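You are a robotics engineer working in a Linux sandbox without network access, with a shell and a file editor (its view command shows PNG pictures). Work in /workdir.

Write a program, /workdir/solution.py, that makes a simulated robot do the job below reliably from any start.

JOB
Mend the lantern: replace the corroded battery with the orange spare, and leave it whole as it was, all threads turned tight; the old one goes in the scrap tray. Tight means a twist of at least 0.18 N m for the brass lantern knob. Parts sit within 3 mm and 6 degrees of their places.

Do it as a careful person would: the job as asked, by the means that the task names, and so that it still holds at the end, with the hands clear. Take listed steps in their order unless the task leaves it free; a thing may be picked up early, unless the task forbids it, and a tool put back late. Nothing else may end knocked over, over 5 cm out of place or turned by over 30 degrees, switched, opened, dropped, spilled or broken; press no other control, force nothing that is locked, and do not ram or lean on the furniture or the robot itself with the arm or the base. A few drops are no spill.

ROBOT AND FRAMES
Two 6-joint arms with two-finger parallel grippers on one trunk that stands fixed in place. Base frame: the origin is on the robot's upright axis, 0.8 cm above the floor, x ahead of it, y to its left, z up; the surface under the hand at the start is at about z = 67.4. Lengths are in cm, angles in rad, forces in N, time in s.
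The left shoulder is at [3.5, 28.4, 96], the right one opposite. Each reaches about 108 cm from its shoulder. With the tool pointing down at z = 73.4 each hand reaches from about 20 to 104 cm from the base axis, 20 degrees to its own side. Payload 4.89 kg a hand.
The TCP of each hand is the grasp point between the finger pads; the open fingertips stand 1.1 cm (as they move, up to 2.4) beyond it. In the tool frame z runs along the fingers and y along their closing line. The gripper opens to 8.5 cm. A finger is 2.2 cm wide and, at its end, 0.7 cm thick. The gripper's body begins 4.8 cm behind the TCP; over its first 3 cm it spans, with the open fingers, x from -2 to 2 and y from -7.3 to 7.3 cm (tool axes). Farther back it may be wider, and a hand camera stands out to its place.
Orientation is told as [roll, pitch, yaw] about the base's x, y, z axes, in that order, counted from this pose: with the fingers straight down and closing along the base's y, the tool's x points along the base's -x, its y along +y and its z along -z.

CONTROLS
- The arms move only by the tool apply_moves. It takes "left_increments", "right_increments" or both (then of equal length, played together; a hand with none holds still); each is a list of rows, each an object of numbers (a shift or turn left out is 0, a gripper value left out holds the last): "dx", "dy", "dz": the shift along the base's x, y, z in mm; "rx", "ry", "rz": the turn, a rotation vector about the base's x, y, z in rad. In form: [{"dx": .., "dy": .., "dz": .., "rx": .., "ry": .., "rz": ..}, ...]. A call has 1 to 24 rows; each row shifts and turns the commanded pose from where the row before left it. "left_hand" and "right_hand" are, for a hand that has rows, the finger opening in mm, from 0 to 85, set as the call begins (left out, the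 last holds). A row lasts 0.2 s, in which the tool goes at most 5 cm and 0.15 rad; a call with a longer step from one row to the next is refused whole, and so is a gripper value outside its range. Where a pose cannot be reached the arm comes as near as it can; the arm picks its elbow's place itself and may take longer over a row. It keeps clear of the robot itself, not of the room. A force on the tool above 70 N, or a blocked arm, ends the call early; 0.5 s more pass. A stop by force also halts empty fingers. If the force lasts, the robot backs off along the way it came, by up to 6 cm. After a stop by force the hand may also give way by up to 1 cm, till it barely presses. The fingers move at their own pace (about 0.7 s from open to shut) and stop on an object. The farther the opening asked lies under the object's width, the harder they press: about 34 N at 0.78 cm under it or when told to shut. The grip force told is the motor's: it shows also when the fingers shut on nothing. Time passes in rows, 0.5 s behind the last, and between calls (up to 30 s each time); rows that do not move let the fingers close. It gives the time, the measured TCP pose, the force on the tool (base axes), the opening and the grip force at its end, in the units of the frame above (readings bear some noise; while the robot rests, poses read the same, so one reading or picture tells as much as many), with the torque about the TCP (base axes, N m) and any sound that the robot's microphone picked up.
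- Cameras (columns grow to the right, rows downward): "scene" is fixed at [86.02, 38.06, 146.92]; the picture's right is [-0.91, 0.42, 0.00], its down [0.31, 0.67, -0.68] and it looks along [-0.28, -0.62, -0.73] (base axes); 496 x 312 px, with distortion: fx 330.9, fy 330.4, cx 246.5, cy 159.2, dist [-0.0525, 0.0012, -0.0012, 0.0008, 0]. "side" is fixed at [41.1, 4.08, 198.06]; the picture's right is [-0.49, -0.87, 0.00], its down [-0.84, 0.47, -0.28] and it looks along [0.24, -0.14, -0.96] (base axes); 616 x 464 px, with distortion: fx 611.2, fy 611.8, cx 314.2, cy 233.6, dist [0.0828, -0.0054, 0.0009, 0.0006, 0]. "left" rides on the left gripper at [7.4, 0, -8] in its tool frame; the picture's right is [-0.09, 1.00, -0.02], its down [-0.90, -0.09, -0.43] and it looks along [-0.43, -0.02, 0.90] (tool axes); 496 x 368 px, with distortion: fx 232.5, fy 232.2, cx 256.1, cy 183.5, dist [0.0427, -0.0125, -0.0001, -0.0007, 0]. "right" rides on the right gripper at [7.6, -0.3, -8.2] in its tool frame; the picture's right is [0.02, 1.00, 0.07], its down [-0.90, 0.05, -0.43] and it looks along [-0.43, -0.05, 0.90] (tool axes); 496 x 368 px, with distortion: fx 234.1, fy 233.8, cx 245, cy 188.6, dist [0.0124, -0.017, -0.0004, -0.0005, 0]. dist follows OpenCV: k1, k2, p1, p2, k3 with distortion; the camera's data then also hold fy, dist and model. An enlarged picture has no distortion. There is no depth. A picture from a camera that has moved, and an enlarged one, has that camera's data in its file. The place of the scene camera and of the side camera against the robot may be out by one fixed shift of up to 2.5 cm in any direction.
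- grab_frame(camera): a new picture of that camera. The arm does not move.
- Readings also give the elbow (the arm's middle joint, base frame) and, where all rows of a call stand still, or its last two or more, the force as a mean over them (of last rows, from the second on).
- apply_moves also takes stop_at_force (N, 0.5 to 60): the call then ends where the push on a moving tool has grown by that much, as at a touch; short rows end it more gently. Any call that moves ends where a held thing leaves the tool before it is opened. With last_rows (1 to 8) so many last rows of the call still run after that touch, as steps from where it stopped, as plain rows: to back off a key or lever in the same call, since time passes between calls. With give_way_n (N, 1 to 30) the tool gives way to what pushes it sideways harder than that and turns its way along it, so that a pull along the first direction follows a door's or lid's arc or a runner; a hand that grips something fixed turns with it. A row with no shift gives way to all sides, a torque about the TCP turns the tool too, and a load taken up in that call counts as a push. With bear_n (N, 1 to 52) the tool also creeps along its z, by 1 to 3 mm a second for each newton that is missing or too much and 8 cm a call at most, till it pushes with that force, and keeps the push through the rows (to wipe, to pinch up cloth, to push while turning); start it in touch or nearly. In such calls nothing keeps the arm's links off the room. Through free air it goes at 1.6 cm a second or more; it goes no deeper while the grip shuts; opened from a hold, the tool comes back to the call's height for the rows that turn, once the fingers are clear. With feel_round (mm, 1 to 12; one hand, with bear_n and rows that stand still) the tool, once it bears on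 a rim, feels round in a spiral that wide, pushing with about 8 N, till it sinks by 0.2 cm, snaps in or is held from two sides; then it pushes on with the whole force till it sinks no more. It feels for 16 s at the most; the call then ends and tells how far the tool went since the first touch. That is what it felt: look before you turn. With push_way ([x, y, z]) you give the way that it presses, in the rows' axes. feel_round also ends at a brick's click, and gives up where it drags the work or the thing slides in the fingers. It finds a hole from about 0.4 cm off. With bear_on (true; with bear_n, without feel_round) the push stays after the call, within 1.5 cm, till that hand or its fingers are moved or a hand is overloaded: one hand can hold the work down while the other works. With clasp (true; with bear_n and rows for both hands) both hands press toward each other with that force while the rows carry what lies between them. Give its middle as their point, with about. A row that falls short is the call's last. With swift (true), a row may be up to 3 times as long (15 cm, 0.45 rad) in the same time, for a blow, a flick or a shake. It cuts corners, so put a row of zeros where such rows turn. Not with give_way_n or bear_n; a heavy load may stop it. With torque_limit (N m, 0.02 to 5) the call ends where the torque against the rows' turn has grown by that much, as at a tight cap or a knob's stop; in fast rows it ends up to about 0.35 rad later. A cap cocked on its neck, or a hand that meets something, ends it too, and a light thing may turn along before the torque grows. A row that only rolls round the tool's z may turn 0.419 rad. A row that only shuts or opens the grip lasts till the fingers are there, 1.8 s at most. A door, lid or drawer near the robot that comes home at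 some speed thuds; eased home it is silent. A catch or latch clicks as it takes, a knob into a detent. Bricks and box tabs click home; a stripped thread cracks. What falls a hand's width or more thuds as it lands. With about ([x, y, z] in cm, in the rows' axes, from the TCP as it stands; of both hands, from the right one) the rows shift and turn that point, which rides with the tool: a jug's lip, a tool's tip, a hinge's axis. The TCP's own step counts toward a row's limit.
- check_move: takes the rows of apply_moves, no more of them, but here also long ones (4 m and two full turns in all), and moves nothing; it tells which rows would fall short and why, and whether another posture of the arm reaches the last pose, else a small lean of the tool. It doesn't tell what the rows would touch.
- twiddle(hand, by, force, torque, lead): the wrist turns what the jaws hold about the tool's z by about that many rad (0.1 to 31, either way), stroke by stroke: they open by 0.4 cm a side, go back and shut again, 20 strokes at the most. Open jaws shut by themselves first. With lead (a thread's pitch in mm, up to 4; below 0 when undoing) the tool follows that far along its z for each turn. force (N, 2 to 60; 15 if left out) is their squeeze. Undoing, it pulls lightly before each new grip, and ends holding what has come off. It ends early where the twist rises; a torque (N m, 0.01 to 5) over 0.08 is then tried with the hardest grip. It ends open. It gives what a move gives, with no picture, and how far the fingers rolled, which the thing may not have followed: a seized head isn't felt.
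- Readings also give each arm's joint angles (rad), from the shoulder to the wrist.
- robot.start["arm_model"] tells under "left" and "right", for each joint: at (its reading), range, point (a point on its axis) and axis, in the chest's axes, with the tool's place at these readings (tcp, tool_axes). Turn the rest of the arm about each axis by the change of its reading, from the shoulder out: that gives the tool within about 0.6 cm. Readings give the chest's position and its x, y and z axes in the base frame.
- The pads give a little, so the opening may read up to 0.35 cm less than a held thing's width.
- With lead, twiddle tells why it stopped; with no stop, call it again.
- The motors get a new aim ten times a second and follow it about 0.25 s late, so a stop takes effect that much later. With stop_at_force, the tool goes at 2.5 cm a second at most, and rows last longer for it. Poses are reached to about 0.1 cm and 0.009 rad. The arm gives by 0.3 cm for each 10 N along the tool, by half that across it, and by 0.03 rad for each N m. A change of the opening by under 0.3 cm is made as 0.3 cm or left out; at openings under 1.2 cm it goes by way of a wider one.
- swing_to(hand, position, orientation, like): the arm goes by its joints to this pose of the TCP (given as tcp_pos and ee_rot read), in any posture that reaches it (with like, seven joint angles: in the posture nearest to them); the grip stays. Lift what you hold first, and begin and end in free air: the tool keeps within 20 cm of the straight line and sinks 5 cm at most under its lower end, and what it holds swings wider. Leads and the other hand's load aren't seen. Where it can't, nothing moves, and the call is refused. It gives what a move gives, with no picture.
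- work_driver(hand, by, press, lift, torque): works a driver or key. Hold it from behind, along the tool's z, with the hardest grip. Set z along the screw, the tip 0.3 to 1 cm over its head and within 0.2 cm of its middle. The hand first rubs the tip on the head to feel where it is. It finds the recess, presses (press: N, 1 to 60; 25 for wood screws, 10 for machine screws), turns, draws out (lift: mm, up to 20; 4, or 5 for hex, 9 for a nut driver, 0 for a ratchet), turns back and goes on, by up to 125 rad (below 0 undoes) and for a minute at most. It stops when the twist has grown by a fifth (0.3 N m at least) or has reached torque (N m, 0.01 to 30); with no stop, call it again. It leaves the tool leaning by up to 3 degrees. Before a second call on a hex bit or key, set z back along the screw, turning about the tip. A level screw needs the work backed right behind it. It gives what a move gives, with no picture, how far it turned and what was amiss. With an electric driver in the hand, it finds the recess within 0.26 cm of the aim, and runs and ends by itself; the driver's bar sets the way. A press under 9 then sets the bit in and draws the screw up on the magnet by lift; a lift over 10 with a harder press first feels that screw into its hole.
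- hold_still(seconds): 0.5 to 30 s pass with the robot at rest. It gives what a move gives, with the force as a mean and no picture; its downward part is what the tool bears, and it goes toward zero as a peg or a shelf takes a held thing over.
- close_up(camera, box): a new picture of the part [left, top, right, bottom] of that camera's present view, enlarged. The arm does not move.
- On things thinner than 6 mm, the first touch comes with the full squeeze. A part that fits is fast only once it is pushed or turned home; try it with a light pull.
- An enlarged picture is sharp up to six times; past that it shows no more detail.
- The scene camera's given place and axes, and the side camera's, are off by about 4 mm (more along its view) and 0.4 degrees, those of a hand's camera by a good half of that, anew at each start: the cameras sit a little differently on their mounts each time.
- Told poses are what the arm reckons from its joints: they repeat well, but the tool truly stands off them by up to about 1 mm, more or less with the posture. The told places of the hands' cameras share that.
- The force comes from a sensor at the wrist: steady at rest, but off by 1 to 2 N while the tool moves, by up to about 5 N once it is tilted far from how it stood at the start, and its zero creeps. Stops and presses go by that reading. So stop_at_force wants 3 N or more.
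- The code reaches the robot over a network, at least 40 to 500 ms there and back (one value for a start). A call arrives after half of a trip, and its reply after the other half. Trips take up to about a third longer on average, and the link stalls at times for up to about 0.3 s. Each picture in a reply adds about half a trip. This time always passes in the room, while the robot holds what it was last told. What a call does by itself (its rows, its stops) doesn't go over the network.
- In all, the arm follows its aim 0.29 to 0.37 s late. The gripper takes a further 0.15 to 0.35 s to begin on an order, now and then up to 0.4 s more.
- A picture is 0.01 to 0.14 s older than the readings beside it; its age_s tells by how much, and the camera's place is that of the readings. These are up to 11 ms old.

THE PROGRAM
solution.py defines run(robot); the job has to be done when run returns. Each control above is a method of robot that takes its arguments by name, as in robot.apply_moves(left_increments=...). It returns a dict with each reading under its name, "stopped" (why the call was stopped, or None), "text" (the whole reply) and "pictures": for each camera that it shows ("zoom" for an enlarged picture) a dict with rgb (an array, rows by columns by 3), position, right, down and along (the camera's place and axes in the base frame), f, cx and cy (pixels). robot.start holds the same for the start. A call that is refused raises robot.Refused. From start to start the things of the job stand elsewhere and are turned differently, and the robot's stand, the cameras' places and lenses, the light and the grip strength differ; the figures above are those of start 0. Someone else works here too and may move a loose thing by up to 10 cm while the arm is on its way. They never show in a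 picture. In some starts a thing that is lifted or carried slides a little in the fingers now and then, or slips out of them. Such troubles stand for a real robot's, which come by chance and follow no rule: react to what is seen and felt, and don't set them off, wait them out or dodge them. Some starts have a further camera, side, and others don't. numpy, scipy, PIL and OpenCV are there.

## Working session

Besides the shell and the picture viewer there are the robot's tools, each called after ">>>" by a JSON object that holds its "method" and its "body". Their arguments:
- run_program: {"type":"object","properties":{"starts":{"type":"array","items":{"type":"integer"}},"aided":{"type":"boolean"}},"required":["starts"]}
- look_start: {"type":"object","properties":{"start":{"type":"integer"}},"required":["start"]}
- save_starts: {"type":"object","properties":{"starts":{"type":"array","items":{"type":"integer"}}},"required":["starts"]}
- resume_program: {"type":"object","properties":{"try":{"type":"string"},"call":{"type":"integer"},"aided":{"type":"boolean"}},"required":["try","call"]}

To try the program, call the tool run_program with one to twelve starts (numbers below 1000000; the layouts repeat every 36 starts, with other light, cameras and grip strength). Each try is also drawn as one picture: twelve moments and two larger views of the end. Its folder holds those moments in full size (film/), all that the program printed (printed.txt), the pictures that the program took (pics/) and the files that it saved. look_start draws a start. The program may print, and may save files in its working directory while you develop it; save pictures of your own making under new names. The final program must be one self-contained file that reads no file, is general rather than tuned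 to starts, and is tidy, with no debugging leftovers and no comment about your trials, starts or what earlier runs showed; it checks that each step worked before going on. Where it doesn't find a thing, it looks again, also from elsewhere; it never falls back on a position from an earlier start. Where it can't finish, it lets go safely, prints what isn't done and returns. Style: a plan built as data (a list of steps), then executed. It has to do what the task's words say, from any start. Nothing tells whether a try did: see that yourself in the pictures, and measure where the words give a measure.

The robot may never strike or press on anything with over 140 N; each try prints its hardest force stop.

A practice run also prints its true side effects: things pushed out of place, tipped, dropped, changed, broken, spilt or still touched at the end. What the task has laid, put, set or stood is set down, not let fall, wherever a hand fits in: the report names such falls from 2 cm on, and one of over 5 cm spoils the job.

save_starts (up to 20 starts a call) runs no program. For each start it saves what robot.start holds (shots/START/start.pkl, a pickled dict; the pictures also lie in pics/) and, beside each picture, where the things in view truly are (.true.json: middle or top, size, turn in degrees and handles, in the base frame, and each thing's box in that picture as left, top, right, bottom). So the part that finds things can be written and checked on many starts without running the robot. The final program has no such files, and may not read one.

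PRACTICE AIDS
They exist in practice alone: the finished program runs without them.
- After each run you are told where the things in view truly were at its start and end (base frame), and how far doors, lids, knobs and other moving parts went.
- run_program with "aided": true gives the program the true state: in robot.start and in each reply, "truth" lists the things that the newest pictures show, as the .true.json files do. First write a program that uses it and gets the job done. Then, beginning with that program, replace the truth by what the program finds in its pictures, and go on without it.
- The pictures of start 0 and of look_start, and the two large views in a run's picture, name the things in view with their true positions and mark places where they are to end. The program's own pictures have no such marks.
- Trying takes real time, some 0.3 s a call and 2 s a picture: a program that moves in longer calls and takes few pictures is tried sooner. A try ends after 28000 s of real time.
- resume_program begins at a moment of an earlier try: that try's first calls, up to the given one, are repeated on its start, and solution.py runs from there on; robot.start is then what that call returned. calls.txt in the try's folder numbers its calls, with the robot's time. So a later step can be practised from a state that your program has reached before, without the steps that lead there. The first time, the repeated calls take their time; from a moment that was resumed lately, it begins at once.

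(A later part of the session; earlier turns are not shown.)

View /workdir/v/a.png

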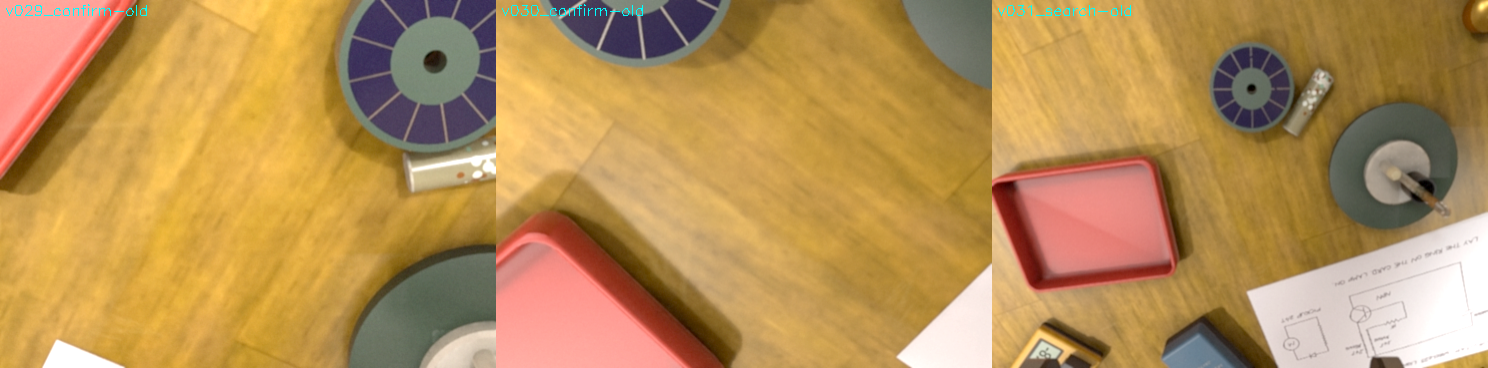

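```bash
cd /workdir && wc -l core.py vision.py job.py dev.py && cat job.py
```

```text
  260 core.py
  358 vision.py
  818 job.py
   67 dev.py
 1503 total


# ---------------------------------------------------------------- the lantern's build
# These are proportions: the lantern's true width and height are measured, and scale them.

FOOT = [Drum(4.5, 0.0, 0.85)]
SOCKET = [Drum(0.845, -0.4, 1.67)]
POLE = Drum(0.25, 4.9, 4.9)
CELL_HEAD = [Drum(0.63, 1.67, 4.75), POLE]
GREY_CELL = [Drum(0.63, 0.0, 4.75, hue="grey"), POLE]
ORANGE_CELL = [Drum(0.63, 0.0, 3.85, hue="orange"), Drum(0.63, 3.85, 4.75), POLE]
GLOBE = [Drum(2.5, 0.0, 6.8, clear=True), Drum(2.3, 0.0, 6.8, clear=True)]
HOOD = [Drum(2.6, 0.54, 2.1), Drum(2.38, 2.1, 2.1), Drum(1.15, 2.1, 2.1), Drum(0.31, 2.1, 2.1)]
KNOB = [Drum(1.08, 0.0, 1.34, dome=0.42)]
LANTERN = FOOT + [drum.raised(7.6) for drum in HOOD[:2]] + [drum.raised(9.8) for drum in KNOB]
HOOD_TOP = 9.7
SOCKET_OFFSET = 1.22
HOLDER_PLATE = 1.2


@dataclass(eq=False)
class Part:
    """A piece that comes off the lantern or goes onto it."""
    name: str
    drums: list
    grip: float        # how far below its top the fingertips take it
    seat: float        # the height of its underside when it is set on the lantern
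    entry: float       # how far it sinks from where it meets the lantern to its seat
    sure: float        # the likeness from which it counts as seen
    seated: bool = True
    doubted: bool = False
    body: Body = None
    seat_yaw: float = None
    rest_yaw: float = None

    @property
    def is_cell(self):
        return POLE in self.drums

    @property
    def ends(self):
        """The tilts and turns in which it may stand, leaving out upside down where that makes no difference."""
        return [(0.0, 0.0)] + [(np.pi, 0.0)] * (self.drums not in (GLOBE, GREY_CELL))

    def grip_point(self, yaw, lean):
        """The TCP at which a tool in this attitude holds the part."""
        body, fingers = self.body, attitude(yaw, lean)[:, 2]
        above_middle = max(body.height / 2 - self.grip * body.scale[2] + 0.8, 0.4)
        tips = body.middle + above_middle * (body.axis if body.axis[2] > -0.5 else UP) + 0.8 * fingers
        tips[2] = max(tips[2], body.underside[2] + 0.2 + 1.1 * abs(np.sin(lean)))
        return tips - tip_reach(2 * body.radius) * fingers


# ---------------------------------------------------------------- the work

WORKPLACE = np.array([82.0, 3.0, 68.0])
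WORKPLACE_REACH = (32.0, 68.0)
WORK_DEPTH = 22.5
REACHING_LEAN = 0.35
RIGHTING_LEAN = 0.5
STEADYING_LEAN = 0.8
STEEPEST_LEAN = 1.2
SQUEEZE = 0.8
ROUND_KNOB = 3.3
STROKE = 2.78
TWIST_BINDING = 0.07
TWIST_ENOUGH = 0.23
TWIST_AIM = 0.33


class Job:
    """What is known of the workplace, and the handgrips of the repair."""

    def __init__(self, robot):
        readings = dict(robot.start)
        self.arms = [Arm(robot, side, readings) for side in ("left", "right")]
        self.arm = self.worker = self.helper = None
        self.parts = {part.name: part for part in (
            Part("knob", KNOB, grip=1.2, seat=10.25, entry=0.75, sure=0.33),
            Part("hood", HOOD, grip=1.35, seat=7.6, entry=3.4, sure=0.28),
            Part("globe", GLOBE, grip=2.5, seat=1.4, entry=0.8, sure=0.16),
            Part("old battery", GREY_CELL, grip=2.3, seat=2.6, entry=1.67, sure=0.24),
            Part("spare", ORANGE_CELL, grip=2.3, seat=2.6, entry=1.67, sure=0.24, seated=False))}
        self.held = self.hold = None
        self.views = []
        self.table = self.lantern = self.portrait = self.home = self.socket = self.tray = self.relay = None
        self.bad_spots = []

    # ------------------------------------------------------------ moving about

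    @property
    def travel_height(self):
        """The TCP's height at which the fingers and what they hold pass over the lantern."""
        below = max(2.4, np.linalg.norm(self.hold.base)) if self.held else 2.4
        return self.lantern.base[2] + self.lantern.height + 1.2 + below

    def travel(self, point, yaw, lean=0.0):
        """Rises, crosses over everything with the tool upright and ends above the point."""
        arm = self.arm
        start, goal = (at_height(end, max(end[2], self.travel_height)) for end in (arm.aim, point))
        rows = arm.rows_to(start, pace=1.2 if self.held else 3.0) + still(1) if start[2] > arm.aim[2] else []
        if arm.lean:
            rows += arm.rows_to(arm.within_reach(start), lean=0.0)
        over = arm.within_reach(goal)
        safe_roll = STROKE - 0.012 * apart(arm.aim, over)
        roll = np.clip(arm.yaw - arm.bearing(arm.aim), -safe_roll, safe_roll)
        rows += arm.rows_to(yaw=arm.bearing(arm.aim) + roll)
        rows += arm.rows_to(over, arm.bearing(over) + roll, pace=3.0) + arm.rows_to(yaw=yaw)
        if lean:
            rows += arm.rows_to(goal, lean=lean, pace=3.0)
        arm.play(rows, None if self.held or arm.opening > 8.0 else WIDE_OPEN)

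    def withdraw(self, arm):
        arm.go(np.array([48.0, np.copysign(48.0, arm.base[1]), self.table.z + 32]), 0.0, 0.0)

    def stand_clear(self):
        if self.arm:
            self.travel(self.arm.aim, self.arm.bearing(self.arm.aim))
            self.withdraw(self.arm)

    def use(self, arm):
        if arm is not self.arm:
            self.stand_clear()
            self.arm = arm

    def standing(self, but=None):
        """The bodies on the table that a hand has to keep clear of."""
        return [self.lantern] + [part.body for part in self.parts.values()
                                 if part.body and not part.seated and part not in (but, self.held)]

    def stance(self, arm, tcp_for, leans, avoid, liked=None, yaws=None):
        """The roomiest (TCP, yaw, lean) that the arm reaches, with the first lean that has any, or None."""
        bearing = arm.bearing(tcp_for(0.0, 0.0))
        liked = bearing if liked is None else liked
        yaws = liked + np.arange(-40, 41) * 0.14 if yaws is None else yaws
        for lean in leans:
            options = []
            for yaw in yaws[abs(yaws - bearing) < STROKE + 0.02]:
                point = tcp_for(yaw, lean)
                above = at_height(point, self.travel_height + (0.0 if self.held else 2.5))
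                room = min([2.0] + [arm.clearance(body, point, yaw, lean) for body in avoid])
                if room > -0.5 and min(arm.slack(point, yaw, lean), arm.slack(above, yaw, lean)) >= 0.4:
                    options.append((room - 0.3 * abs(yaw - liked), yaw))
            if options:
                yaw = max(options)[1]
                return tcp_for(yaw, lean), yaw, lean
        return None

    def free_spots(self, shared):
        """Bare spots of the table that the working hand reaches, or both hands; the handiest come first."""
        spots = self.table.grid[::3, ::3].reshape(-1, 3) * [1, 1, 0] + self.lantern.base * UP
        inset, room = (self.table.read(chart, spots) for chart in (self.table.inset, self.table.room))
        taken = [(self.lantern.base, 10.5), (self.tray, 11.0)] + [(body.middle, 8.5) for body in self.standing()]
        taken += [(spot, 7.5) for spot in self.bad_spots + ([] if shared or self.relay is None else [self.relay])]
        margin = np.min([inset - 4.5, room - 4.5] + [apart(spots, place) - gap for place, gap in taken], axis=0)
        cost = apart(spots, self.lantern.base) + 0.7 * self.table.depth(spots)
        cost -= 2.2 * inset.clip(0, 12) + 30 * margin.clip(max=0)
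        for spot in spots[margin > -1.5][np.argsort(cost[margin > -1.5])]:
            above = spot + 20 * UP
            if self.worker.slack(above) > 1.0 and (
                    not shared or self.helper.slack(above, self.helper.bearing(spot), REACHING_LEAN) > 1.0):
                yield spot

    # ------------------------------------------------------------ looking

    def look_at(self, point, size, yaw, height=0.0, shift=0.0):
        """A picture of the point from above it, or from as near as the arm gets."""
        z = max(self.travel_height, self.table.z + height)
        vantage = self.arm.within_reach(at_height(point + shift, z))
        bearing = self.arm.bearing(vantage)
        self.travel(vantage, np.clip(yaw, bearing - STROKE, bearing + STROKE))
        return self.arm.look(point, size)

    def survey(self):
        """Looks along the table with both hands, from a little farther out each time."""
        x = 62.0 + len(self.views)
        stations = [(self.arms[1], y) for y in (-2, -20, -38, -56)] + [(self.arms[0], y) for y in (62, 44, 26, 8)]
        self.arms[0].go(np.array([x, 62.0, 110.0]), 0.0, 0.25)
        for arm, y in stations:
            arm.go(np.array([x, y, 110.0]), 0.0, 0.25, WIDE_OPEN if arm.opening < 8.0 else None)
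            self.views.append(arm.look(np.array([x + 17, y, WORKPLACE[2]]), 50.0))
        self.table = Table(self.views[-8:], WORKPLACE, WORKPLACE_REACH)
        usual = Body(LANTERN, np.zeros(3), np.array([1.0, 1.0, 0.95]))
        likeness, self.lantern = next(likely_places([usual], self.views[-8:], self.table.grid, self.table.inset > 0, 1))
        tray = self.table.find_tray(self.views)
        if likeness < 0.27 or not tray:
            raise Trouble(f"the {'lantern' if tray else 'scrap tray'} is not in sight")
        self.tray = tray[0]

    def share_out(self):
        """Gives the work to the nearer hand, and fences both wrists off from the tall things at the table's back."""
        self.worker, self.helper = sorted(self.arms, key=lambda arm: apart(arm.base, self.lantern.base))
        self.withdraw(self.helper)
        self.arm = self.worker
        for arm in self.arms:
            arm.floor, arm.fence_normal = self.table.z + 10.0, self.table.inward
            arm.fence = max(self.table.front + WORK_DEPTH, self.lantern.base @ self.table.inward + 2.5)

    def follow_lantern(self, turn):
        """Looks from higher up for a lantern that is not where it was thought to be."""
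        foot = replace(self.lantern, drums=FOOT)
        view = self.look_at(foot.base, 36.0, self.arm.bearing(foot.base) + turn, height=28.0)
        likeness, foot = foot.best_near(view, 15.0)
        if likeness > 0.25:
            self.lantern.base = foot.base

    def find_foot(self, yaw):
        """Fixes the lantern's place from a look with the hand at this yaw. Gives the view."""
        for turn in (0.0, 1.5, -1.5):
            view = self.look_at(self.lantern.base + (4.0 if self.held else 5.5) * UP, 15.0, yaw)
            likeness, foot = replace(self.lantern, drums=FOOT).best_near(view, 1.5)
            if likeness > 0.28:
                self.lantern.base = fit_place([(view, foot)]).base
                return view
            self.follow_lantern(turn)
        raise Trouble("the lantern is not in sight")

    def portray(self, stations, known=lambda body: []):
        """Views of the lantern from (roll, shift, height) stations, and the lantern fitted to them with the camera."""
        arm, views = self.arm, []
        for roll, shift, height in stations:
            yaw = arm.bearing(self.lantern.base) + roll
            views.append(self.look_at(self.lantern.base + 6.0 * UP, 14.5, yaw, height, shift * heading(yaw)))
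        seen = calibrate(views, self.lantern, known)
        if min(seen.best_near(view, 0.1)[0] for view in views) < 0.33:
            arm.mount_error = np.zeros(6)
            self.follow_lantern(1.5)
            raise Trouble(f"the {arm.side} hand's views of the lantern disagree")
        return views, seen

    def measure_lantern(self):
        self.portrait = self.portray([(0, 0, 0), (0, -5, 21), (1.6, 6, 18), (-1.9, 0, 17), (-STROKE, 0, 0)])
        self.lantern = replace(self.portrait[1])

    def feel_lantern(self):
        """Touches the hood on both sides of the knob, and corrects the measures by the height felt."""
        arm, lantern = self.arm, self.lantern
        self.find_foot(arm.bearing(lantern.base) - STROKE)
        touch = lantern.base + (HOOD_TOP * lantern.scale[2] + tip_reach(ROUND_KNOB)) * UP
        arm.approach(touch + 2.0 * UP, ROUND_KNOB)
        if not arm.feel_down(touch[2] - 2.0) or arm.position[2] > touch[2] + 1.2:
            raise Trouble("the hood was not felt where it was seen")
        top = arm.position[2] - tip_reach(ROUND_KNOB)
        felt = calibrate(*self.portrait, lambda body: [100 * (body.base[2] + HOOD_TOP * body.scale[2] - top)])
        self.lantern = replace(felt, base=at_height(lantern.base, felt.base[2]))

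    def gauge_helper(self):
        """Finds how the helping hand's camera sits, from its views of the lantern, whose height and size are known."""
        self.use(self.helper)
        z, scale = self.lantern.base[2], self.lantern.scale
        self.portray([(1.7, 0, 18), (0.9, 0, 23), (-1.4, 0, 17)],
                     lambda body: np.r_[100 * (body.base[2] - z), 1000 * (body.scale - scale)])

    def find_socket(self, view, filled):
        """Finds the cell socket's offset from the lantern's axis."""
        socket = replace(self.seat(self.parts["hood"]), drums=SOCKET + CELL_HEAD if filled else SOCKET)
        socket.base[2] = self.lantern.base[2] + self.parts["spare"].seat * socket.scale[2]
        ring = socket.base + socket.spread([[SOCKET_OFFSET * heading(turn) for turn in np.arange(0, 2 * np.pi, 0.04)]])
        likeness, socket = replace(socket, base=ring[0, socket.likeness(view, ring).argmax()]).best_near(view, 0.25)
        if likeness < 0.2:
            raise Trouble("the battery socket is not in sight")
        self.socket = at_height(fit_place([(view, socket)]).base - self.lantern.base, 0.0)

    def seat(self, part):
        """The part's body when it is set on the lantern."""
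        base = self.lantern.base + part.seat * self.lantern.scale[2] * UP
        return Body(part.drums, base + self.socket if part.is_cell else base, self.lantern.scale)

    def seat_yaws(self, part):
        """The yaws at which the hand may work at the part's seat: a cell's fingers must pass beside the rod."""
        if not part.is_cell:
            return None
        return np.arctan2(-self.socket[1], -self.socket[0]) + np.pi * np.arange(-2, 3)

    def sight_seat(self, part):
        """Looks at the part's seat from the side that the hand will work from. Gives the view."""
        bearing = self.arm.bearing(self.lantern.base)
        if not part.is_cell:
            return self.find_foot(bearing if part.seat_yaw is None else part.seat_yaw)
        for _ in range(3):
            view = self.find_foot(bearing if self.socket is None else self.socket_yaw)
            self.find_socket(view, part.seated)
            part.seat_yaw = self.socket_yaw
            if abs(part.seat_yaw - self.arm.yaw) < 0.4:
                break
        return view

    @property
    def socket_yaw(self):
        """The yaw that has the camera on the socket's side of the rod or, failing that, opposite."""
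        bearing = self.arm.bearing(self.lantern.base)
        roll = wrap(np.arctan2(-self.socket[1], -self.socket[0]) - bearing)
        return bearing + (roll if abs(roll) < STROKE - 0.1 else wrap(roll + np.pi))
< truncated lines 300-491 >
... arm.play(arm.rows_to(at_height(arm.aim, max(arm.aim[2], self.travel_height)), pace=2.0), arm.opening + gap)

    def sink(self, z, slack):
        """Pushes lightly down, past a brief snag too. Tells whether the TCP came to rest near the height z."""
        arm = self.arm
        for _ in range(6):
            before = arm.position[2]
            if not arm.feel_down(z - 2.2, force=5.5, pace=0.25):
                return False
            if arm.position[2] < z + 0.25 or arm.position[2] > before - 0.1:
                break
        if not self.still_holding():
            raise Trouble(f"the {self.held.name} has slipped out")
        return arm.position[2] < z + slack

    def lower(self, point, yaw, lean):
        """Carries the held part over and lowers it till it touches. Tells whether that was near the point."""
        self.travel(point, yaw, lean)
        slack = self.held.grip if self.bad_spots else 1.2
        self.arm.approach(point + (slack + 0.3) * UP)
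        return self.sink(point[2], slack)

    def set_down(self, shared=False):
        """Stands the held part on a free spot. If it is held so that it can't stand, it is laid down to be retaken."""
        arm, part, lying = self.arm, self.held, abs(self.upright_lean) > STEEPEST_LEAN
        lean, shared = round(self.upright_lean + lying * np.pi / 2, 4), shared or arm is self.helper
        for spot in self.free_spots(shared):
            stance = self.stance(arm, self.resting_on(spot), [lean], self.standing())
            if stance:
                break
        else:
            raise Trouble(f"there is no room for the {part.name}")
        if not self.lower(*stance):
            self.bad_spots.append(spot)
            raise Trouble(f"the {part.name} did not meet the table")
        body = self.carried(arm.position, arm.axes)
        part.body = body.resting(at_height(body.middle, spot[2]), lying * np.pi / 2, np.arctan2(*body.axis[1::-1]))
        part.rest_yaw = arm.yaw if not (lean or shared or lying) else None
        self.let_go()

    def recover(self):
        """After trouble, frees the hand: sets down what it holds, or notes where that was lost."""
        if not self.arm:
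            return
        self.arm.play(still(3))
        if self.held and self.still_holding():
            self.set_down()
            return
        lost = self.held
        if lost:
            place = self.carried(self.arm.position, self.arm.axes).base
            lost.body = self.hold.resting(at_height(place, self.lantern.base[2]))
        self.let_go()
        if lost and self.arm is self.worker and apart(lost.body.base, self.lantern.base) < 10.0:
            lost.seated = self.seen_seated(lost)

    def leave_off(self):
        """Lets go of what is still held where it meets something below, and takes the hands away."""
        if self.held:
            self.arm.feel_down(self.lantern.base[2] + 2.0, force=5.5, pace=0.3)
            self.let_go()
        self.stand_clear()

    # ------------------------------------------------------------ the steps of the repair

    def carry_lantern(self, goal):
        """Carries the closed lantern by its hood to the goal, just above the table."""
        arm, hood = self.arm, self.parts["hood"]
        self.locate(hood)
        yaw, way = arm.bearing(goal), at_height(goal - self.lantern.base, 0.0)
        self.grasp(hood, hood.grip_point(yaw, REACHING_LEAN), yaw, REACHING_LEAN)
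        for step in (0.9 * UP, way, -0.9 * UP):
            arm.go(arm.aim + step, pace=0.4)
        self.lantern.base = self.lantern.base + way
        self.let_go()

    def draw_near(self):
        """Brings the lantern nearer if it stands too far out for the upright tool."""
        place = self.lantern.base
        slack = self.arm.slack(place + 20 * UP)
        if slack < 1.8:
            self.home = place if self.home is None else self.home
            self.carry_lantern(place - (3.0 - slack) * heading(self.arm.bearing(place)))

    def put_back(self):
        if self.home is not None and apart(self.home, self.lantern.base) > 3.0:
            self.carry_lantern(self.home)

    def knob_grip(self):
        """The TCP at which the fingers hold the screwed-down knob and just clear the hood."""
        return self.lantern.base + (HOOD_TOP * self.lantern.scale[2] + 0.5 + tip_reach(2.2)) * UP

    def reach_knob(self, knob, roll):
        """Brings the open fingers round the knob on the rod, with the wrist rolled so far. Gives the knob's gap."""
        self.use(self.worker)
        arm = self.arm
        _, gap = self.sight_knob(arm.bearing(self.lantern.base) + roll)
        knob.body = self.seat(knob)
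        grip = self.knob_grip() + max(gap - 0.1, 0.0) * UP
        arm.approach(grip, ROUND_KNOB)
        arm.trim()
        return gap

    def unscrew(self, knob):
        """Undoes the knob stroke by stroke till a light pull lifts it; a push keeps the lantern from turning."""
        if not knob.seated:
            return
        self.reach_knob(knob, -STROKE)
        arm = self.arm
        arm.play(still(3))
        grip, first_yaw, idle = arm.aim, arm.yaw, arm.force[2]
        for stroke in range(14):
            press = 1.3 if stroke == 0 else 0.3
            arm.play(arm.rows_to(grip - press * UP) + still(1) + arm.rows_to(yaw=first_yaw + 2 * STROKE), opening=0.0)
            level = at_height(grip, arm.position[2])
            for pull in (0.25, 0.55, 0.9, 1.5):
                arm.play(arm.rows_to(level + pull * UP) + still(2))
                self.check_grip(knob)
                if arm.force[2] - idle < -3.5:
                    break
            else:
                self.note_held(knob, replace(knob.body, base=knob.body.base + (arm.position[2] - level[2]) * UP))
                return
            arm.go(level, pace=0.3)
            grip = grip + 0.08 * UP
            arm.play(arm.rows_to(yaw=first_yaw) + arm.rows_to(grip), opening=ROUND_KNOB)
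        raise Trouble("the knob does not come off")

    def put_aside(self, part):
        self.take(part)
        self.set_down()

    def sight_tray(self):
        """Looks at the tray, and round about if it has been moved. Tells whether a cell lies in it."""
        for turn, size, height in ((1.57, 24.0, 19.0), (-1.57, 44.0, 30.0), (0.0, 50.0, 34.0)):
            view = self.look_at(self.tray, size, self.arm.bearing(self.tray) + turn, height)
            found = self.table.find_tray([view])
            if found:
                self.tray = found[0]
                return found[1] > 3.2
        raise Trouble("the scrap tray is not in sight")

    def tray_stance(self):
        """The stance that rests the held cell aslant in the tray, so that it comes to lie in the middle."""
        arm, floor = self.arm, at_height(self.tray, self.lantern.base[2] + 0.35)
        outward = arm.bearing(floor) + np.copysign(STROKE - 0.05, arm.yaw - arm.bearing(floor))
        leans = [self.upright_lean - slant for slant in (0.85, 0.7, 0.55)]
        return self.stance(arm, self.resting_on(floor), leans, self.standing(), outward)

    def scrap(self, cell):
        if cell.seated or not self.sight_tray():
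            self.take(cell)
            if self.tray_stance():
                self.sight_tray()
            if not self.tray_stance():
                self.set_down(shared=True)
                self.take(cell, self.helper)
                self.sight_tray()
            stance = self.tray_stance()
            if not stance or not self.lower(*stance):
                raise Trouble("the tray's floor was not reached")
            cell.body = self.hold.resting(self.tray)
            self.let_go(gap=1.8)
            if not self.sight_tray():
                raise Trouble(f"the {cell.name} is not in the tray")
        cell.body = None

    def refit(self, part):
        """Sets the part on its seat, trying a little to each side where it doesn't sink home.

        A part that isn't seen there afterwards is felt for and fitted anew; the second time, the feel decides.
        """
        self.take(part)
        self.sight_seat(part)
        arm, seat = self.arm, self.seat(part).base
        stance = self.stance(arm, lambda *tilt: seat - attitude(*tilt) @ self.hold.base, [0.0],
                             self.standing()[1:], part.seat_yaw, self.seat_yaws(part))
        if not stance or not self.still_holding():
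            raise Trouble(f"the {part.name} is not held so that it can be fitted")
        home, entry = stance[0], part.entry * self.lantern.scale[2]
        self.travel(*stance)
        arm.approach(home + (entry + 0.9) * UP)
        for x, y in ((0, 0), (1, 0), (-1, 0), (0, 1), (0, -1), (2, 0), (-2, 0)):
            arm.go(home + attitude(arm.yaw) @ [0.15 * x, 0.15 * y, -entry - 0.9], pace=2.0)
            arm.trim(self.hold.base)
            if self.sink(home[2], slack=min(0.6 * entry, 0.5)):
                break
        else:
            raise Trouble(f"the {part.name} does not go home")
        part.seated = True
        self.let_go(gap=1.0)
        if not self.seen_seated(part):
            self.grasp(part, *stance)
            if not part.doubted:
                part.doubted = True
                self.note_held(part, self.seat(part))
                raise Trouble(f"the {part.name} does not seem to sit right")
            self.let_go(gap=1.0)

    def screw_down(self, knob):
        """Runs the knob down and tightens it. One that doesn't go down to the hood is taken off again."""
        if not knob.seated:
            self.refit(knob)
        twist = 0.0
        for _ in range(4):
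            if twist < 2 * TWIST_BINDING:
                self.run_down(knob)
            down = self.sight_knob(self.arm.bearing(self.lantern.base) + STROKE)[1] < 0.3
            if down:
                with suppress(Slip), self.foot_held():
                    twist = self.tighten(knob)
            if twist > TWIST_ENOUGH:
                print(f"The knob is tightened to {twist:.2f} N m.")
                return
        if not down:
            self.unscrew(knob)
        raise Trouble("the knob does not get tight")

    def run_down(self, knob):
        """Turns the knob on, stroke by stroke, till it begins to bind; a push keeps the lantern from turning."""
        self.reach_knob(knob, STROKE)
        arm, lowest = self.arm, self.knob_grip()
        first_yaw = arm.yaw
        for _ in range(11):
            arm.go(arm.aim - 0.6 * UP, opening=0.0)
            self.check_grip(knob)
            binds = arm.play(arm.rows_to(yaw=first_yaw - 2 * STROKE, turn_pace=0.117), torque_limit=TWIST_BINDING)
            arm.go(at_height(lowest, arm.position[2]))
            grip = at_height(lowest, max(arm.position[2], lowest[2]))
            arm.play(arm.rows_to(grip) + arm.rows_to(yaw=first_yaw), opening=ROUND_KNOB)
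            if binds:
                return

    @contextmanager
    def foot_held(self):
        """The helping hand presses the lantern's foot onto the table, with a finger on each side of the globe."""
        arm, lantern = self.helper, self.lantern
        yaw, opening = arm.bearing(lantern.base), 2 * self.seat(self.parts["globe"]).radius + 1.3
        contact = lantern.base + 1.05 * UP - 2.1 * heading(yaw)
        point = contact - attitude(yaw, STEADYING_LEAN) @ [1.1, 0.0, tip_reach(opening)]
        before = point + 5.0 * UP - 9.0 * heading(yaw)
        try:
            arm.go(before, yaw, STEADYING_LEAN, opening)
            arm.approach(point + 0.8 * UP)
            if not arm.feel_down(point[2] - 1.0, force=6.0):
                raise Trouble("the helping hand did not feel the foot")
            arm.go(arm.aim - 1.1 * UP, pace=0.3)
            yield
        finally:
            arm.ease_off()
            arm.go(before, pace=2.0)
            self.withdraw(arm)

    def tighten(self, knob):
        """Turns the knob on in small steps, till it is tight or the pads slip. Gives the greatest twist read."""
        self.reach_knob(knob, STROKE)
        arm, idle, twist = self.arm, [], 0.0
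        for _ in range(3):
            arm.play(still(2))
            idle.append(arm.twist)
        arm.grip(0.0)
        self.check_grip(knob)
        with suppress(Slip):
            for _ in range(22):
                arm.go(yaw=arm.yaw - 0.08)
                reading = arm.twist - np.mean(idle)
                twist = max(twist, reading)
                if twist > TWIST_AIM or twist > max(TWIST_ENOUGH, reading) + 0.06:
                    break
        self.let_go()
        return twist

    def inspect(self):
        """Looks whether the lantern is whole and the old battery still lies in the tray."""
        view = self.find_foot(self.arm.bearing(self.lantern.base))
        if self.lantern.best_near(view, 0.2)[0] < 0.35:
            raise Trouble("the lantern does not look whole")
        if not self.sight_tray():
            raise Trouble("the old battery is not seen in the tray")


# ---------------------------------------------------------------- the plan

PLAN = [
    ("find the table, the lantern and the tray", Job.survey, None),
    ("share out the work between the hands", Job.share_out, None),
    ("measure the lantern", Job.measure_lantern, None),
    ("bring the lantern within reach", Job.draw_near, None),
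    ("feel the lantern's height", Job.feel_lantern, None),
    ("gauge the helping hand's camera", Job.gauge_helper, None),
    ("find the spare", Job.find_spare, None),
    ("unscrew the knob", Job.unscrew, "knob"),
    ("put the knob aside", Job.put_aside, "knob"),
    ("put the hood aside", Job.put_aside, "hood"),
    ("put the globe aside", Job.put_aside, "globe"),
    ("lay the old battery in the scrap tray", Job.scrap, "old battery"),
    ("put the spare in", Job.refit, "spare"),
    ("put the globe back", Job.refit, "globe"),
    ("put the hood back", Job.refit, "hood"),
    ("set the knob on the rod", Job.refit, "knob"),
    ("screw the knob tight", Job.screw_down, "knob"),
    ("stand the lantern where it was", Job.put_back, None),
    ("look the work over", Job.inspect, None),
    ("take the hands away", Job.stand_clear, None),
]
TRIES = 4


def attempt(action, on_trouble):
    """Tries an action a few times. Tells whether it worked in the end."""
    for _ in range(TRIES):
        try:
            action()
            return True
        except (Trouble, ValueError) as trouble:
            print(f"Trouble: {trouble}")
            if not on_trouble():
                break
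    return False


def run(robot):
    job = Job(robot)

    def free_hand():
        return attempt(job.recover, lambda: True)

    for number, (_, step, name) in enumerate(PLAN):
        arguments = [job.parts[name]] if name else []
        if not attempt(lambda: step(job, *arguments), free_hand):
            attempt(job.leave_off, lambda: True)
            print("Not done: " + "; ".join(what for what, _, _ in PLAN[number:]) + ".")
            return
    print("The lantern is mended.")
```

```bash
cd /workdir && cat core.py && cat dev.py inj.py build.sh ed.py
```

```text
"""Mends the lantern: swaps its corroded battery for the orange spare and closes it up again.

Lengths are in cm, angles in rad, forces in N and torques in N m, in the base frame.
A tool's attitude is a yaw about the upright and a lean about the fingers' closing line.
"""
from contextlib import contextmanager, suppress
from dataclasses import dataclass, field, replace
from functools import cached_property

import cv2
import numpy as np
from scipy import ndimage
from scipy.optimize import least_squares
from scipy.spatial.transform import Rotation
from scipy.stats import theilslopes

UP = np.array([0.0, 0.0, 1.0])
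WIDE_OPEN = 8.5
ROLL_LIMIT = 2.9
HAND_BALLS = np.array([(7.5, 0, -8.5, 3.0), (0, 0, -12, 4.5), (0, 0, -20, 5.5), (0, 0, -28, 7.5)]
                      + [(0, side * y, z, radius) for side in (-1, 1)
                         for y, z, radius in ((5.3, -6, 2.3), (4.5, -2, 1.7), (3.3, 1.2, 1.2))])


class Trouble(Exception):
    """A step did not work."""


class Slip(Trouble):
    """The fingers have lost their hold."""


def attitude(yaw, lean=0.0):
    """The tool's axes as columns; a positive lean swings the fingers away from the camera's side."""
    return Rotation.from_euler("yz", [-lean, yaw]).as_matrix() @ np.diag([-1.0, 1.0, -1.0])


def heading(angle):
    return np.array([np.cos(angle), np.sin(angle), 0.0])


def unit(vector):
    return vector / np.linalg.norm(vector, axis=-1, keepdims=True)


def wrap(angle):
    return (angle + np.pi) % (2 * np.pi) - np.pi


def at_height(point, z):
    return np.array([point[0], point[1], z], float)


def apart(a, b):
    """Distance in plan."""
    return np.linalg.norm(np.asarray(a)[..., :2] - np.asarray(b)[..., :2], axis=-1)


def tip_reach(opening):
    """How far the fingertips stand beyond the TCP: they swing on links 5.7 cm long."""
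    return np.sqrt(5.7 ** 2 - (opening / 2 - 0.65) ** 2) - 3.3


# ---------------------------------------------------------------- arms

class Arm:
    """One arm with its gripper and camera. It keeps track of the pose last commanded."""

    def __init__(self, robot, side, readings):
        self.robot, self.side, self.readings = robot, side, readings
        self.aim, self.aim_axes = self.position, self.axes
        self.yaw, self.lean = self.read("ee_rot")[2], 0.0
        self.lens = robot.start["pictures"][side]
        self.mount = (self.lens["position"] - self.position) @ self.axes
        self.mount_axes = self.axes.T @ np.column_stack([self.lens[k] for k in ("right", "down", "along")])
        self.mount_error = np.zeros(6)
        self.fence_normal, self.fence, self.floor = heading(0.0), np.inf, -np.inf
        model = robot.start["arm_model"][side]
        joints, pivots = np.array(model["point"]), np.array(model["axis"])
        self.base = np.array(robot.start["chest position"]) + joints[0] @ np.array(robot.start["chest axes"])
        self.span = sum(np.linalg.norm(np.cross(joints[a] - joints[b], pivots[1])) for a, b in ((3, 1), (4, 3)))
        self.side_offset = (joints[5] - joints[0]) @ pivots[1]
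        self.wrist_link = abs((joints[6] - joints[5]) @ pivots[5])
        self.tool_length = abs((model["tcp"] - joints[5]) @ pivots[6])

    def read(self, name):
        return np.array(self.readings[f"{self.side}_{name}"], float)

    @property
    def position(self):
        return self.read("tcp_pos")

    @property
    def axes(self):
        return Rotation.from_euler("xyz", self.read("ee_rot")).as_matrix() @ attitude(0.0)

    @property
    def opening(self):
        return float(self.read("gripper_width"))

    @property
    def force(self):
        return self.read("ft_force")

    @property
    def twist(self):
        """The torque on the tool about the upright: positive while it tightens."""
        return self.read("wrist_torque")[2]

    def bearing(self, point):
        """The direction of the arm's plane with the wrist over this point."""
        x, y = (point - self.base)[:2]
        return np.arctan2(y, x) - np.arcsin(self.side_offset / np.hypot(x, y))

    def posture(self, point, yaw, lean):
        """The tool's roll in this pose, and the places of the wrist, of its bend and of the forearm's end."""
        axes = attitude(yaw, lean)
        wrist = point - self.tool_length * axes[:, 2]
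        bearing = self.bearing(wrist)
        across = heading(bearing + np.pi / 2)
        link = unit(np.cross(axes[:, 2], across))
        roll = yaw - bearing + wrap(np.arctan2(-link @ axes[:, 1], -link @ axes[:, 0]) - yaw + bearing)
        bend = wrist - self.wrist_link * link
        return roll, wrist, bend, bend - self.side_offset * across

    def slack(self, point, yaw=None, lean=0.0):
        """How much farther out the wrist could go in this pose; negative when out of reach or past the fence."""
        roll, wrist, _, forearm = self.posture(point, self.bearing(point) if yaw is None else yaw, lean)
        if abs(roll) > ROLL_LIMIT or forearm[2] < self.floor:
            return -np.inf
        return min(self.span - np.linalg.norm(forearm - self.base), self.fence - wrist @ self.fence_normal)

    def clearance(self, body, point, yaw, lean):
        """The gap between the body and the hand, wrist and forearm in this pose."""
        _, _, bend, forearm = self.posture(point, yaw, lean)
        balls = np.vstack([point + HAND_BALLS[:, :3] @ attitude(yaw, lean).T,
                           bend + np.outer([-0.2, 0.3, 0.8, 1.3], forearm - bend),
                           forearm + np.outer([7.0, 14.0, 21.0], unit(self.base - forearm))])
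        beside = (apart(balls, body.middle) - min(body.radius, 3.0)).clip(0)
        above = (balls[:, 2] - body.base[2] - body.height).clip(0)
        return np.min(np.hypot(beside, above) - np.r_[HAND_BALLS[:, 3], np.full(7, 7.0)])

    def within_reach(self, point):
        """The nearest point at the same height that the tool reaches pointing down."""
        while self.slack(point) < 0.4:
            point = point - 0.25 * heading(self.bearing(point))
        return point

    def rows_to(self, point=None, yaw=None, lean=None, pace=4.0, turn_pace=0.4):
        """Rows that lead straight from the commanded pose to a new one, which becomes the commanded pose."""
        start = np.r_[self.aim, self.yaw, self.lean]
        goal = np.r_[self.aim if point is None else point,
                     self.yaw if yaw is None else yaw, self.lean if lean is None else lean]
        way = goal - start
        rows = []
        if not np.allclose(self.aim_axes, attitude(self.yaw, self.lean)):
            turn = Rotation.from_matrix(attitude(self.yaw, self.lean) @ self.aim_axes.T).as_rotvec()
            count = int(np.linalg.norm(turn) / 0.14) + 1
            rows = [np.r_[0.0, 0.0, 0.0, turn / count]] * count
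            self.aim_axes = attitude(self.yaw, self.lean)
        if way[:3].any() or start[4] or goal[4]:
            turn_pace = min(turn_pace, 0.14)
        count = int(max(np.linalg.norm(way[:3]) / pace, np.linalg.norm(way[3:]) / turn_pace)) + 1
        for pose in np.linspace(start, goal, count + 1)[1:]:
            axes = attitude(*pose[3:])
            rows.append(np.r_[10 * way[:3] / count, Rotation.from_matrix(axes @ self.aim_axes.T).as_rotvec()])
            self.aim_axes = axes
        self.aim, self.yaw, self.lean = goal[:3], goal[3], goal[4]
        return rows

    def send(self, rows, opening=None, **stops):
        """Makes one call of the robot. Tells why it was stopped, if it was."""
        call = {f"{self.side}_increments": [dict(zip(("dx", "dy", "dz", "rx", "ry", "rz"), map(float, row)))
                                            for row in rows]}
        if opening is not None:
            call[f"{self.side}_hand"] = float(10 * np.clip(opening, 0.0, WIDE_OPEN))
        try:
            self.readings.update(self.robot.apply_moves(**call, **stops))
        except self.robot.Refused as refusal:
            self.resume()
            raise Trouble(f"a move of the {self.side} arm was refused: {refusal}") from refusal
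        return self.readings["stopped"]

    def play(self, rows, opening=None, **stops):
        """Sets the fingers, then runs the rows. Tells whether one of the stops asked for ended them."""
        if opening is not None:
            rows = still(1) + rows
        for first in range(0, len(rows), 24):
            stopped = self.send(rows[first:first + 24], None if first else opening, **stops)
            if stopped:
                self.resume(rows[-1][:3] if "on the row's line" in stopped else None)
                if "left the tool" in stopped:
                    raise Slip(stopped)
                if not stops:
                    raise Trouble(stopped)
                return True
            due = self.aim - sum(row[:3] for row in rows[first + 24:]) / 10
            if np.linalg.norm(self.position - due) > 0.8 + 0.08 * np.linalg.norm(self.force):
                self.resume()
                raise Trouble(f"the {self.side} arm fell short of its aim")
        return False

    def resume(self, line=None):
        """Takes up the commanded pose where a stop has left it: on the line of the move, or at the measured pose."""
        if np.any(line):
            self.aim = self.aim + (self.position - self.aim) @ unit(line) * unit(line)
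            return
        self.aim, self.aim_axes = self.position, self.axes
        _, pitch, yaw = self.read("ee_rot")
        model = self.robot.start["arm_model"][self.side]
        rolled = self.bearing(self.aim) + self.read("joint angles")[6] * np.sign(model["axis"][6][2])
        self.yaw = rolled + wrap(yaw - rolled)
        self.lean = -pitch if abs(pitch) > 0.03 else 0.0

    def go(self, point=None, yaw=None, lean=None, opening=None, pace=4.0):
        self.play(self.rows_to(point, yaw, lean, pace), opening)

    def trim(self, lever=(0.0, 0.0, 0.0)):
        """Takes up the joints' play, till the point `lever` of the tool is over its commanded place."""
        for _ in range(4):
            miss = self.aim + self.aim_axes @ lever - self.position - self.axes @ lever
            if np.hypot(*miss[:2]) < 0.06:
                return
            self.play([np.r_[8 * miss, 0.0, 0.0, 0.0]])

    def grip(self, opening):
        self.play([], opening)

    def approach(self, point, opening=None):
        """Goes slowly to the point, through what ought to be free air."""
        if self.play(self.rows_to(point, pace=0.5), opening, stop_at_force=8.0):
            raise Trouble(f"the {self.side} hand met something on its way")

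    def feel_down(self, z, force=4.0, pace=0.2):
        """Sinks to the height z at most. Tells whether it touched something on the way."""
        return self.play(self.rows_to(at_height(self.aim, z), pace=pace), stop_at_force=force)

    def ease_off(self):
        """Ends a press from above, and takes the pose in which the hand comes to rest for the commanded one."""
        self.send([np.r_[5 * UP, 0.0, 0.0, 0.0]] * 3 + still(3), self.opening + 0.8)
        self.resume()

    def look(self, point, size):
        """An enlarged picture, `size` high at the point, as nearly centred on it as the camera allows."""
        x, y, depth = ((point - self.position) @ self.axes - self.mount) @ self.mount_axes
        frame = np.array(self.lens["rgb"].shape[1::-1], float)
        half = frame / 2 * np.clip(size * self.lens["f"] / depth / frame[1], 1 / 6, 1.0)
        middle = np.array([x, y]) * self.lens["f"] / depth + [self.lens["cx"], self.lens["cy"]]
        middle = np.clip(middle, half, frame - half)
        box = [int(round(edge)) for edge in np.r_[middle - half, middle + half]]
        try:
            return View(self.robot.close_up(camera=self.side, box=box)["pictures"]["zoom"], self)
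        except self.robot.Refused as refusal:
            raise Trouble(f"a picture was refused: {refusal}") from refusal


def still(count):
    return [np.zeros(6)] * count




# ---- development hooks
import builtins, pickle, traceback, functools
_T={}; _C=[0,0]; _D=[0]
def _log(*a):
    with open('log.txt','a') as f: builtins.print(' '*_D[0]+' '.join(str(x) for x in a),file=f)
def _s(x):
    if isinstance(x,Part): return x.name
    if isinstance(x,Body): return 'B%s%s'%(x.base.round(2),'' if x.axis[2]>.999 else x.axis.round(2))
    if isinstance(x,Arm): return x.side
    if isinstance(x,View): return 'v%d'%x.n
    if isinstance(x,(tuple,list)): return '('+','.join(_s(y) for y in x[:4])+')'
    if isinstance(x,np.ndarray): return str(x.round(2))
    if isinstance(x,(float,np.floating)): return '%.2f'%x
    return str(x)
class _Spy:
    def __init__(s,r): s.r=r; s.start=r.start; s.Refused=r.Refused
    def __getattr__(s,n):
        def f(**k):
            rep=getattr(s.r,n)(**k); _C[1]+=1
            for t in rep.get('truth',[]): _T[t['name']]=t
            if n=='apply_moves':
                h='left' if 'left_increments' in k else 'right'
                extra=[l[:16]+l[28:70] if l.startswith('stopped in') else l[:110] for l in rep['text'].split('\n') if not l.startswith(('left','right','chest','clock'))]
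                _log('.',_C[1],rep['clock'],h[0],rep[h+'_tcp_pos'],rep[h+'_ee_rot'][1:],'F',rep[h+'_ft_force'],'T',rep[h+'_wrist_torque'][2],'w',rep[h+'_gripper_width'],*extra)
            return rep
        return f
_vi=View.__init__
def _vinit(self,pic,arm):
    _vi(self,pic,arm); self.n=_C[0]; _C[0]+=1
    pickle.dump(dict(pic=pic,side=arm.side,position=arm.position,axes=arm.axes,opening=arm.opening,truth=dict(_T),err=arm.mount_error),open('v%03d_%s.pkl'%(self.n,_TAG[-1]),'wb'))
View.__init__=_vinit
_TAG=['x']
def _wrap(cls,n,quiet=False):
    f=getattr(cls,n)
    @functools.wraps(f)
    def g(self,*a,**k):
        if not quiet: _log('>',n,*map(_s,a)); _TAG.append(n+''.join('-'+x.name[:3] for x in a if isinstance(x,Part)))
        _D[0]+=1
        try: r=f(self,*a,**k)
        except Trouble as e: _log('!!',n,e); raise
        finally:
            _D[0]-=1
            if not quiet: _TAG.pop()
        if r is not None and not (quiet and _TAG[-1].endswith(('_lantern','_helper')) and a[1]>1) and not (n=='best_near' and _TAG[-1].startswith('confirm')): _log('<',n,*(map(_s,a) if quiet else ()),'=',_s(r))
        if n=='gauge_helper': _log('HELPER',self.arm.mount_error.round(3))
        if n in('measure_lantern','feel_lantern'): _log('LANTERN',_s(self.lantern),self.lantern.scale.round(3),self.arm.mount_error.round(3),'table',_s(self.table.z))
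        if n=='confirm' and r:
            t=_T.get({'knob':'brass lantern knob','hood':'solar lantern hood','globe':'clear lantern globe','spare':'orange spare'}.get(a[0].name,'corroded battery'),{})
            _log('FOUND',_s(a[0].body.middle),_s(a[0].body.axis),'true',t.get('centre'),t.get('tilt'))
        if n=='note_held': _log('HOLD',_s(self.hold),self.upright_lean)
        return r
    setattr(cls,n,g)
for _n in 'survey gauge_helper measure_lantern find_spare unscrew put_aside scrap refit screw_down tighten inspect search confirm seen_seated find_foot grasp set_down lower recover sight_tray sink take note_held feel_lantern draw_near put_back carry_lantern reach_knob run_down sight_knob'.split(): _wrap(Job,_n)
for _n in 'grip_stance tray_stance'.split(): _wrap(Job,_n,True)
_wrap(Body,'best_near',True); _wrap(Table,'find_tray',True)
_lp=likely_places
def likely_places(*a):
    for r in _lp(*a):
        if r[0]>.2 or not(_TAG[-1].startswith('confirm') and any(t.startswith('search') for t in _TAG)): _log('likely',_s(r))
        yield r
PLAN=[(w,getattr(Job,f.__name__),n) for w,f,n in PLAN]
_run=run
def run(robot):
    try: _run(_Spy(robot))
    except Exception: builtins.print(traceback.format_exc()[-700:])


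# ---- practice only: opens the fingers in mid carry to exercise the recovery
_I=dict(rows=None,seen=set(),rng=None,open=None)
_P=dict(knob=.3,hood=.3,globe=.3,spare=.4); _P['old battery']=.4
_nh,_lg,_sd=Job.note_held,Job.let_go,Arm.send
def _note(self,part,body):
    key=(part.name,part.seated); _nh(self,part,body)
    if _I['rng'] is None: _I['rng']=np.random.default_rng(int(1000*sum(self.arm.robot.start['left_tcp_pos']))+SEED)
    if key not in _I['seen']:
        _I['seen'].add(key); u,n=_I['rng'].random(),_I['rng'].integers(8,42)
        if u<_P[part.name]: _I['rows'],_I['name']=int(n),part.name
def _let(self,*a,**k): _I['rows']=None; return _lg(self,*a,**k)
def _send(self,rows,opening=None,**stops):
    if opening is not None: _I['open']=opening
    n=_I['rows']
    if n is None or n>=len(rows):
        if n is not None: _I['rows']-=len(rows)
        return _sd(self,rows,opening,**stops)
    _I['rows']=None
    if n and _sd(self,rows[:n],opening,**stops): return self.readings['stopped']
    z=self.position
    _sd(self,rows[n:n+4],self.opening+0.4); _sd(self,still(2),_I['open'])
    builtins.print('DROP',_I['name']); _log('DROP',_I['name'],z,self.position)
    return 'left the tool'
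Job.note_held,Job.let_go,Arm.send=_note,_let,_send
SEED=1
#!/bin/sh
cd /workdir; cat core.py vision.py job.py "$@" > solution.py; python3 -c "import solution" && wc -l solution.py
class F:
    def __init__(s,n): s.n=n; s.s=open(n).read()
    def sub(s,a,b):
        assert s.s.count(a)==1,(s.s.count(a),a)
        s.s=s.s.replace(a,b)
    def block(s,start,end,new):
        assert s.s.count(start)==1,(s.s.count(start),start)
        i=s.s.index(start); j=s.s.index(end,i); s.s=s.s[:i]+new+s.s[j:]
    def save(s): open(s.n,'w').write(s.s)
```

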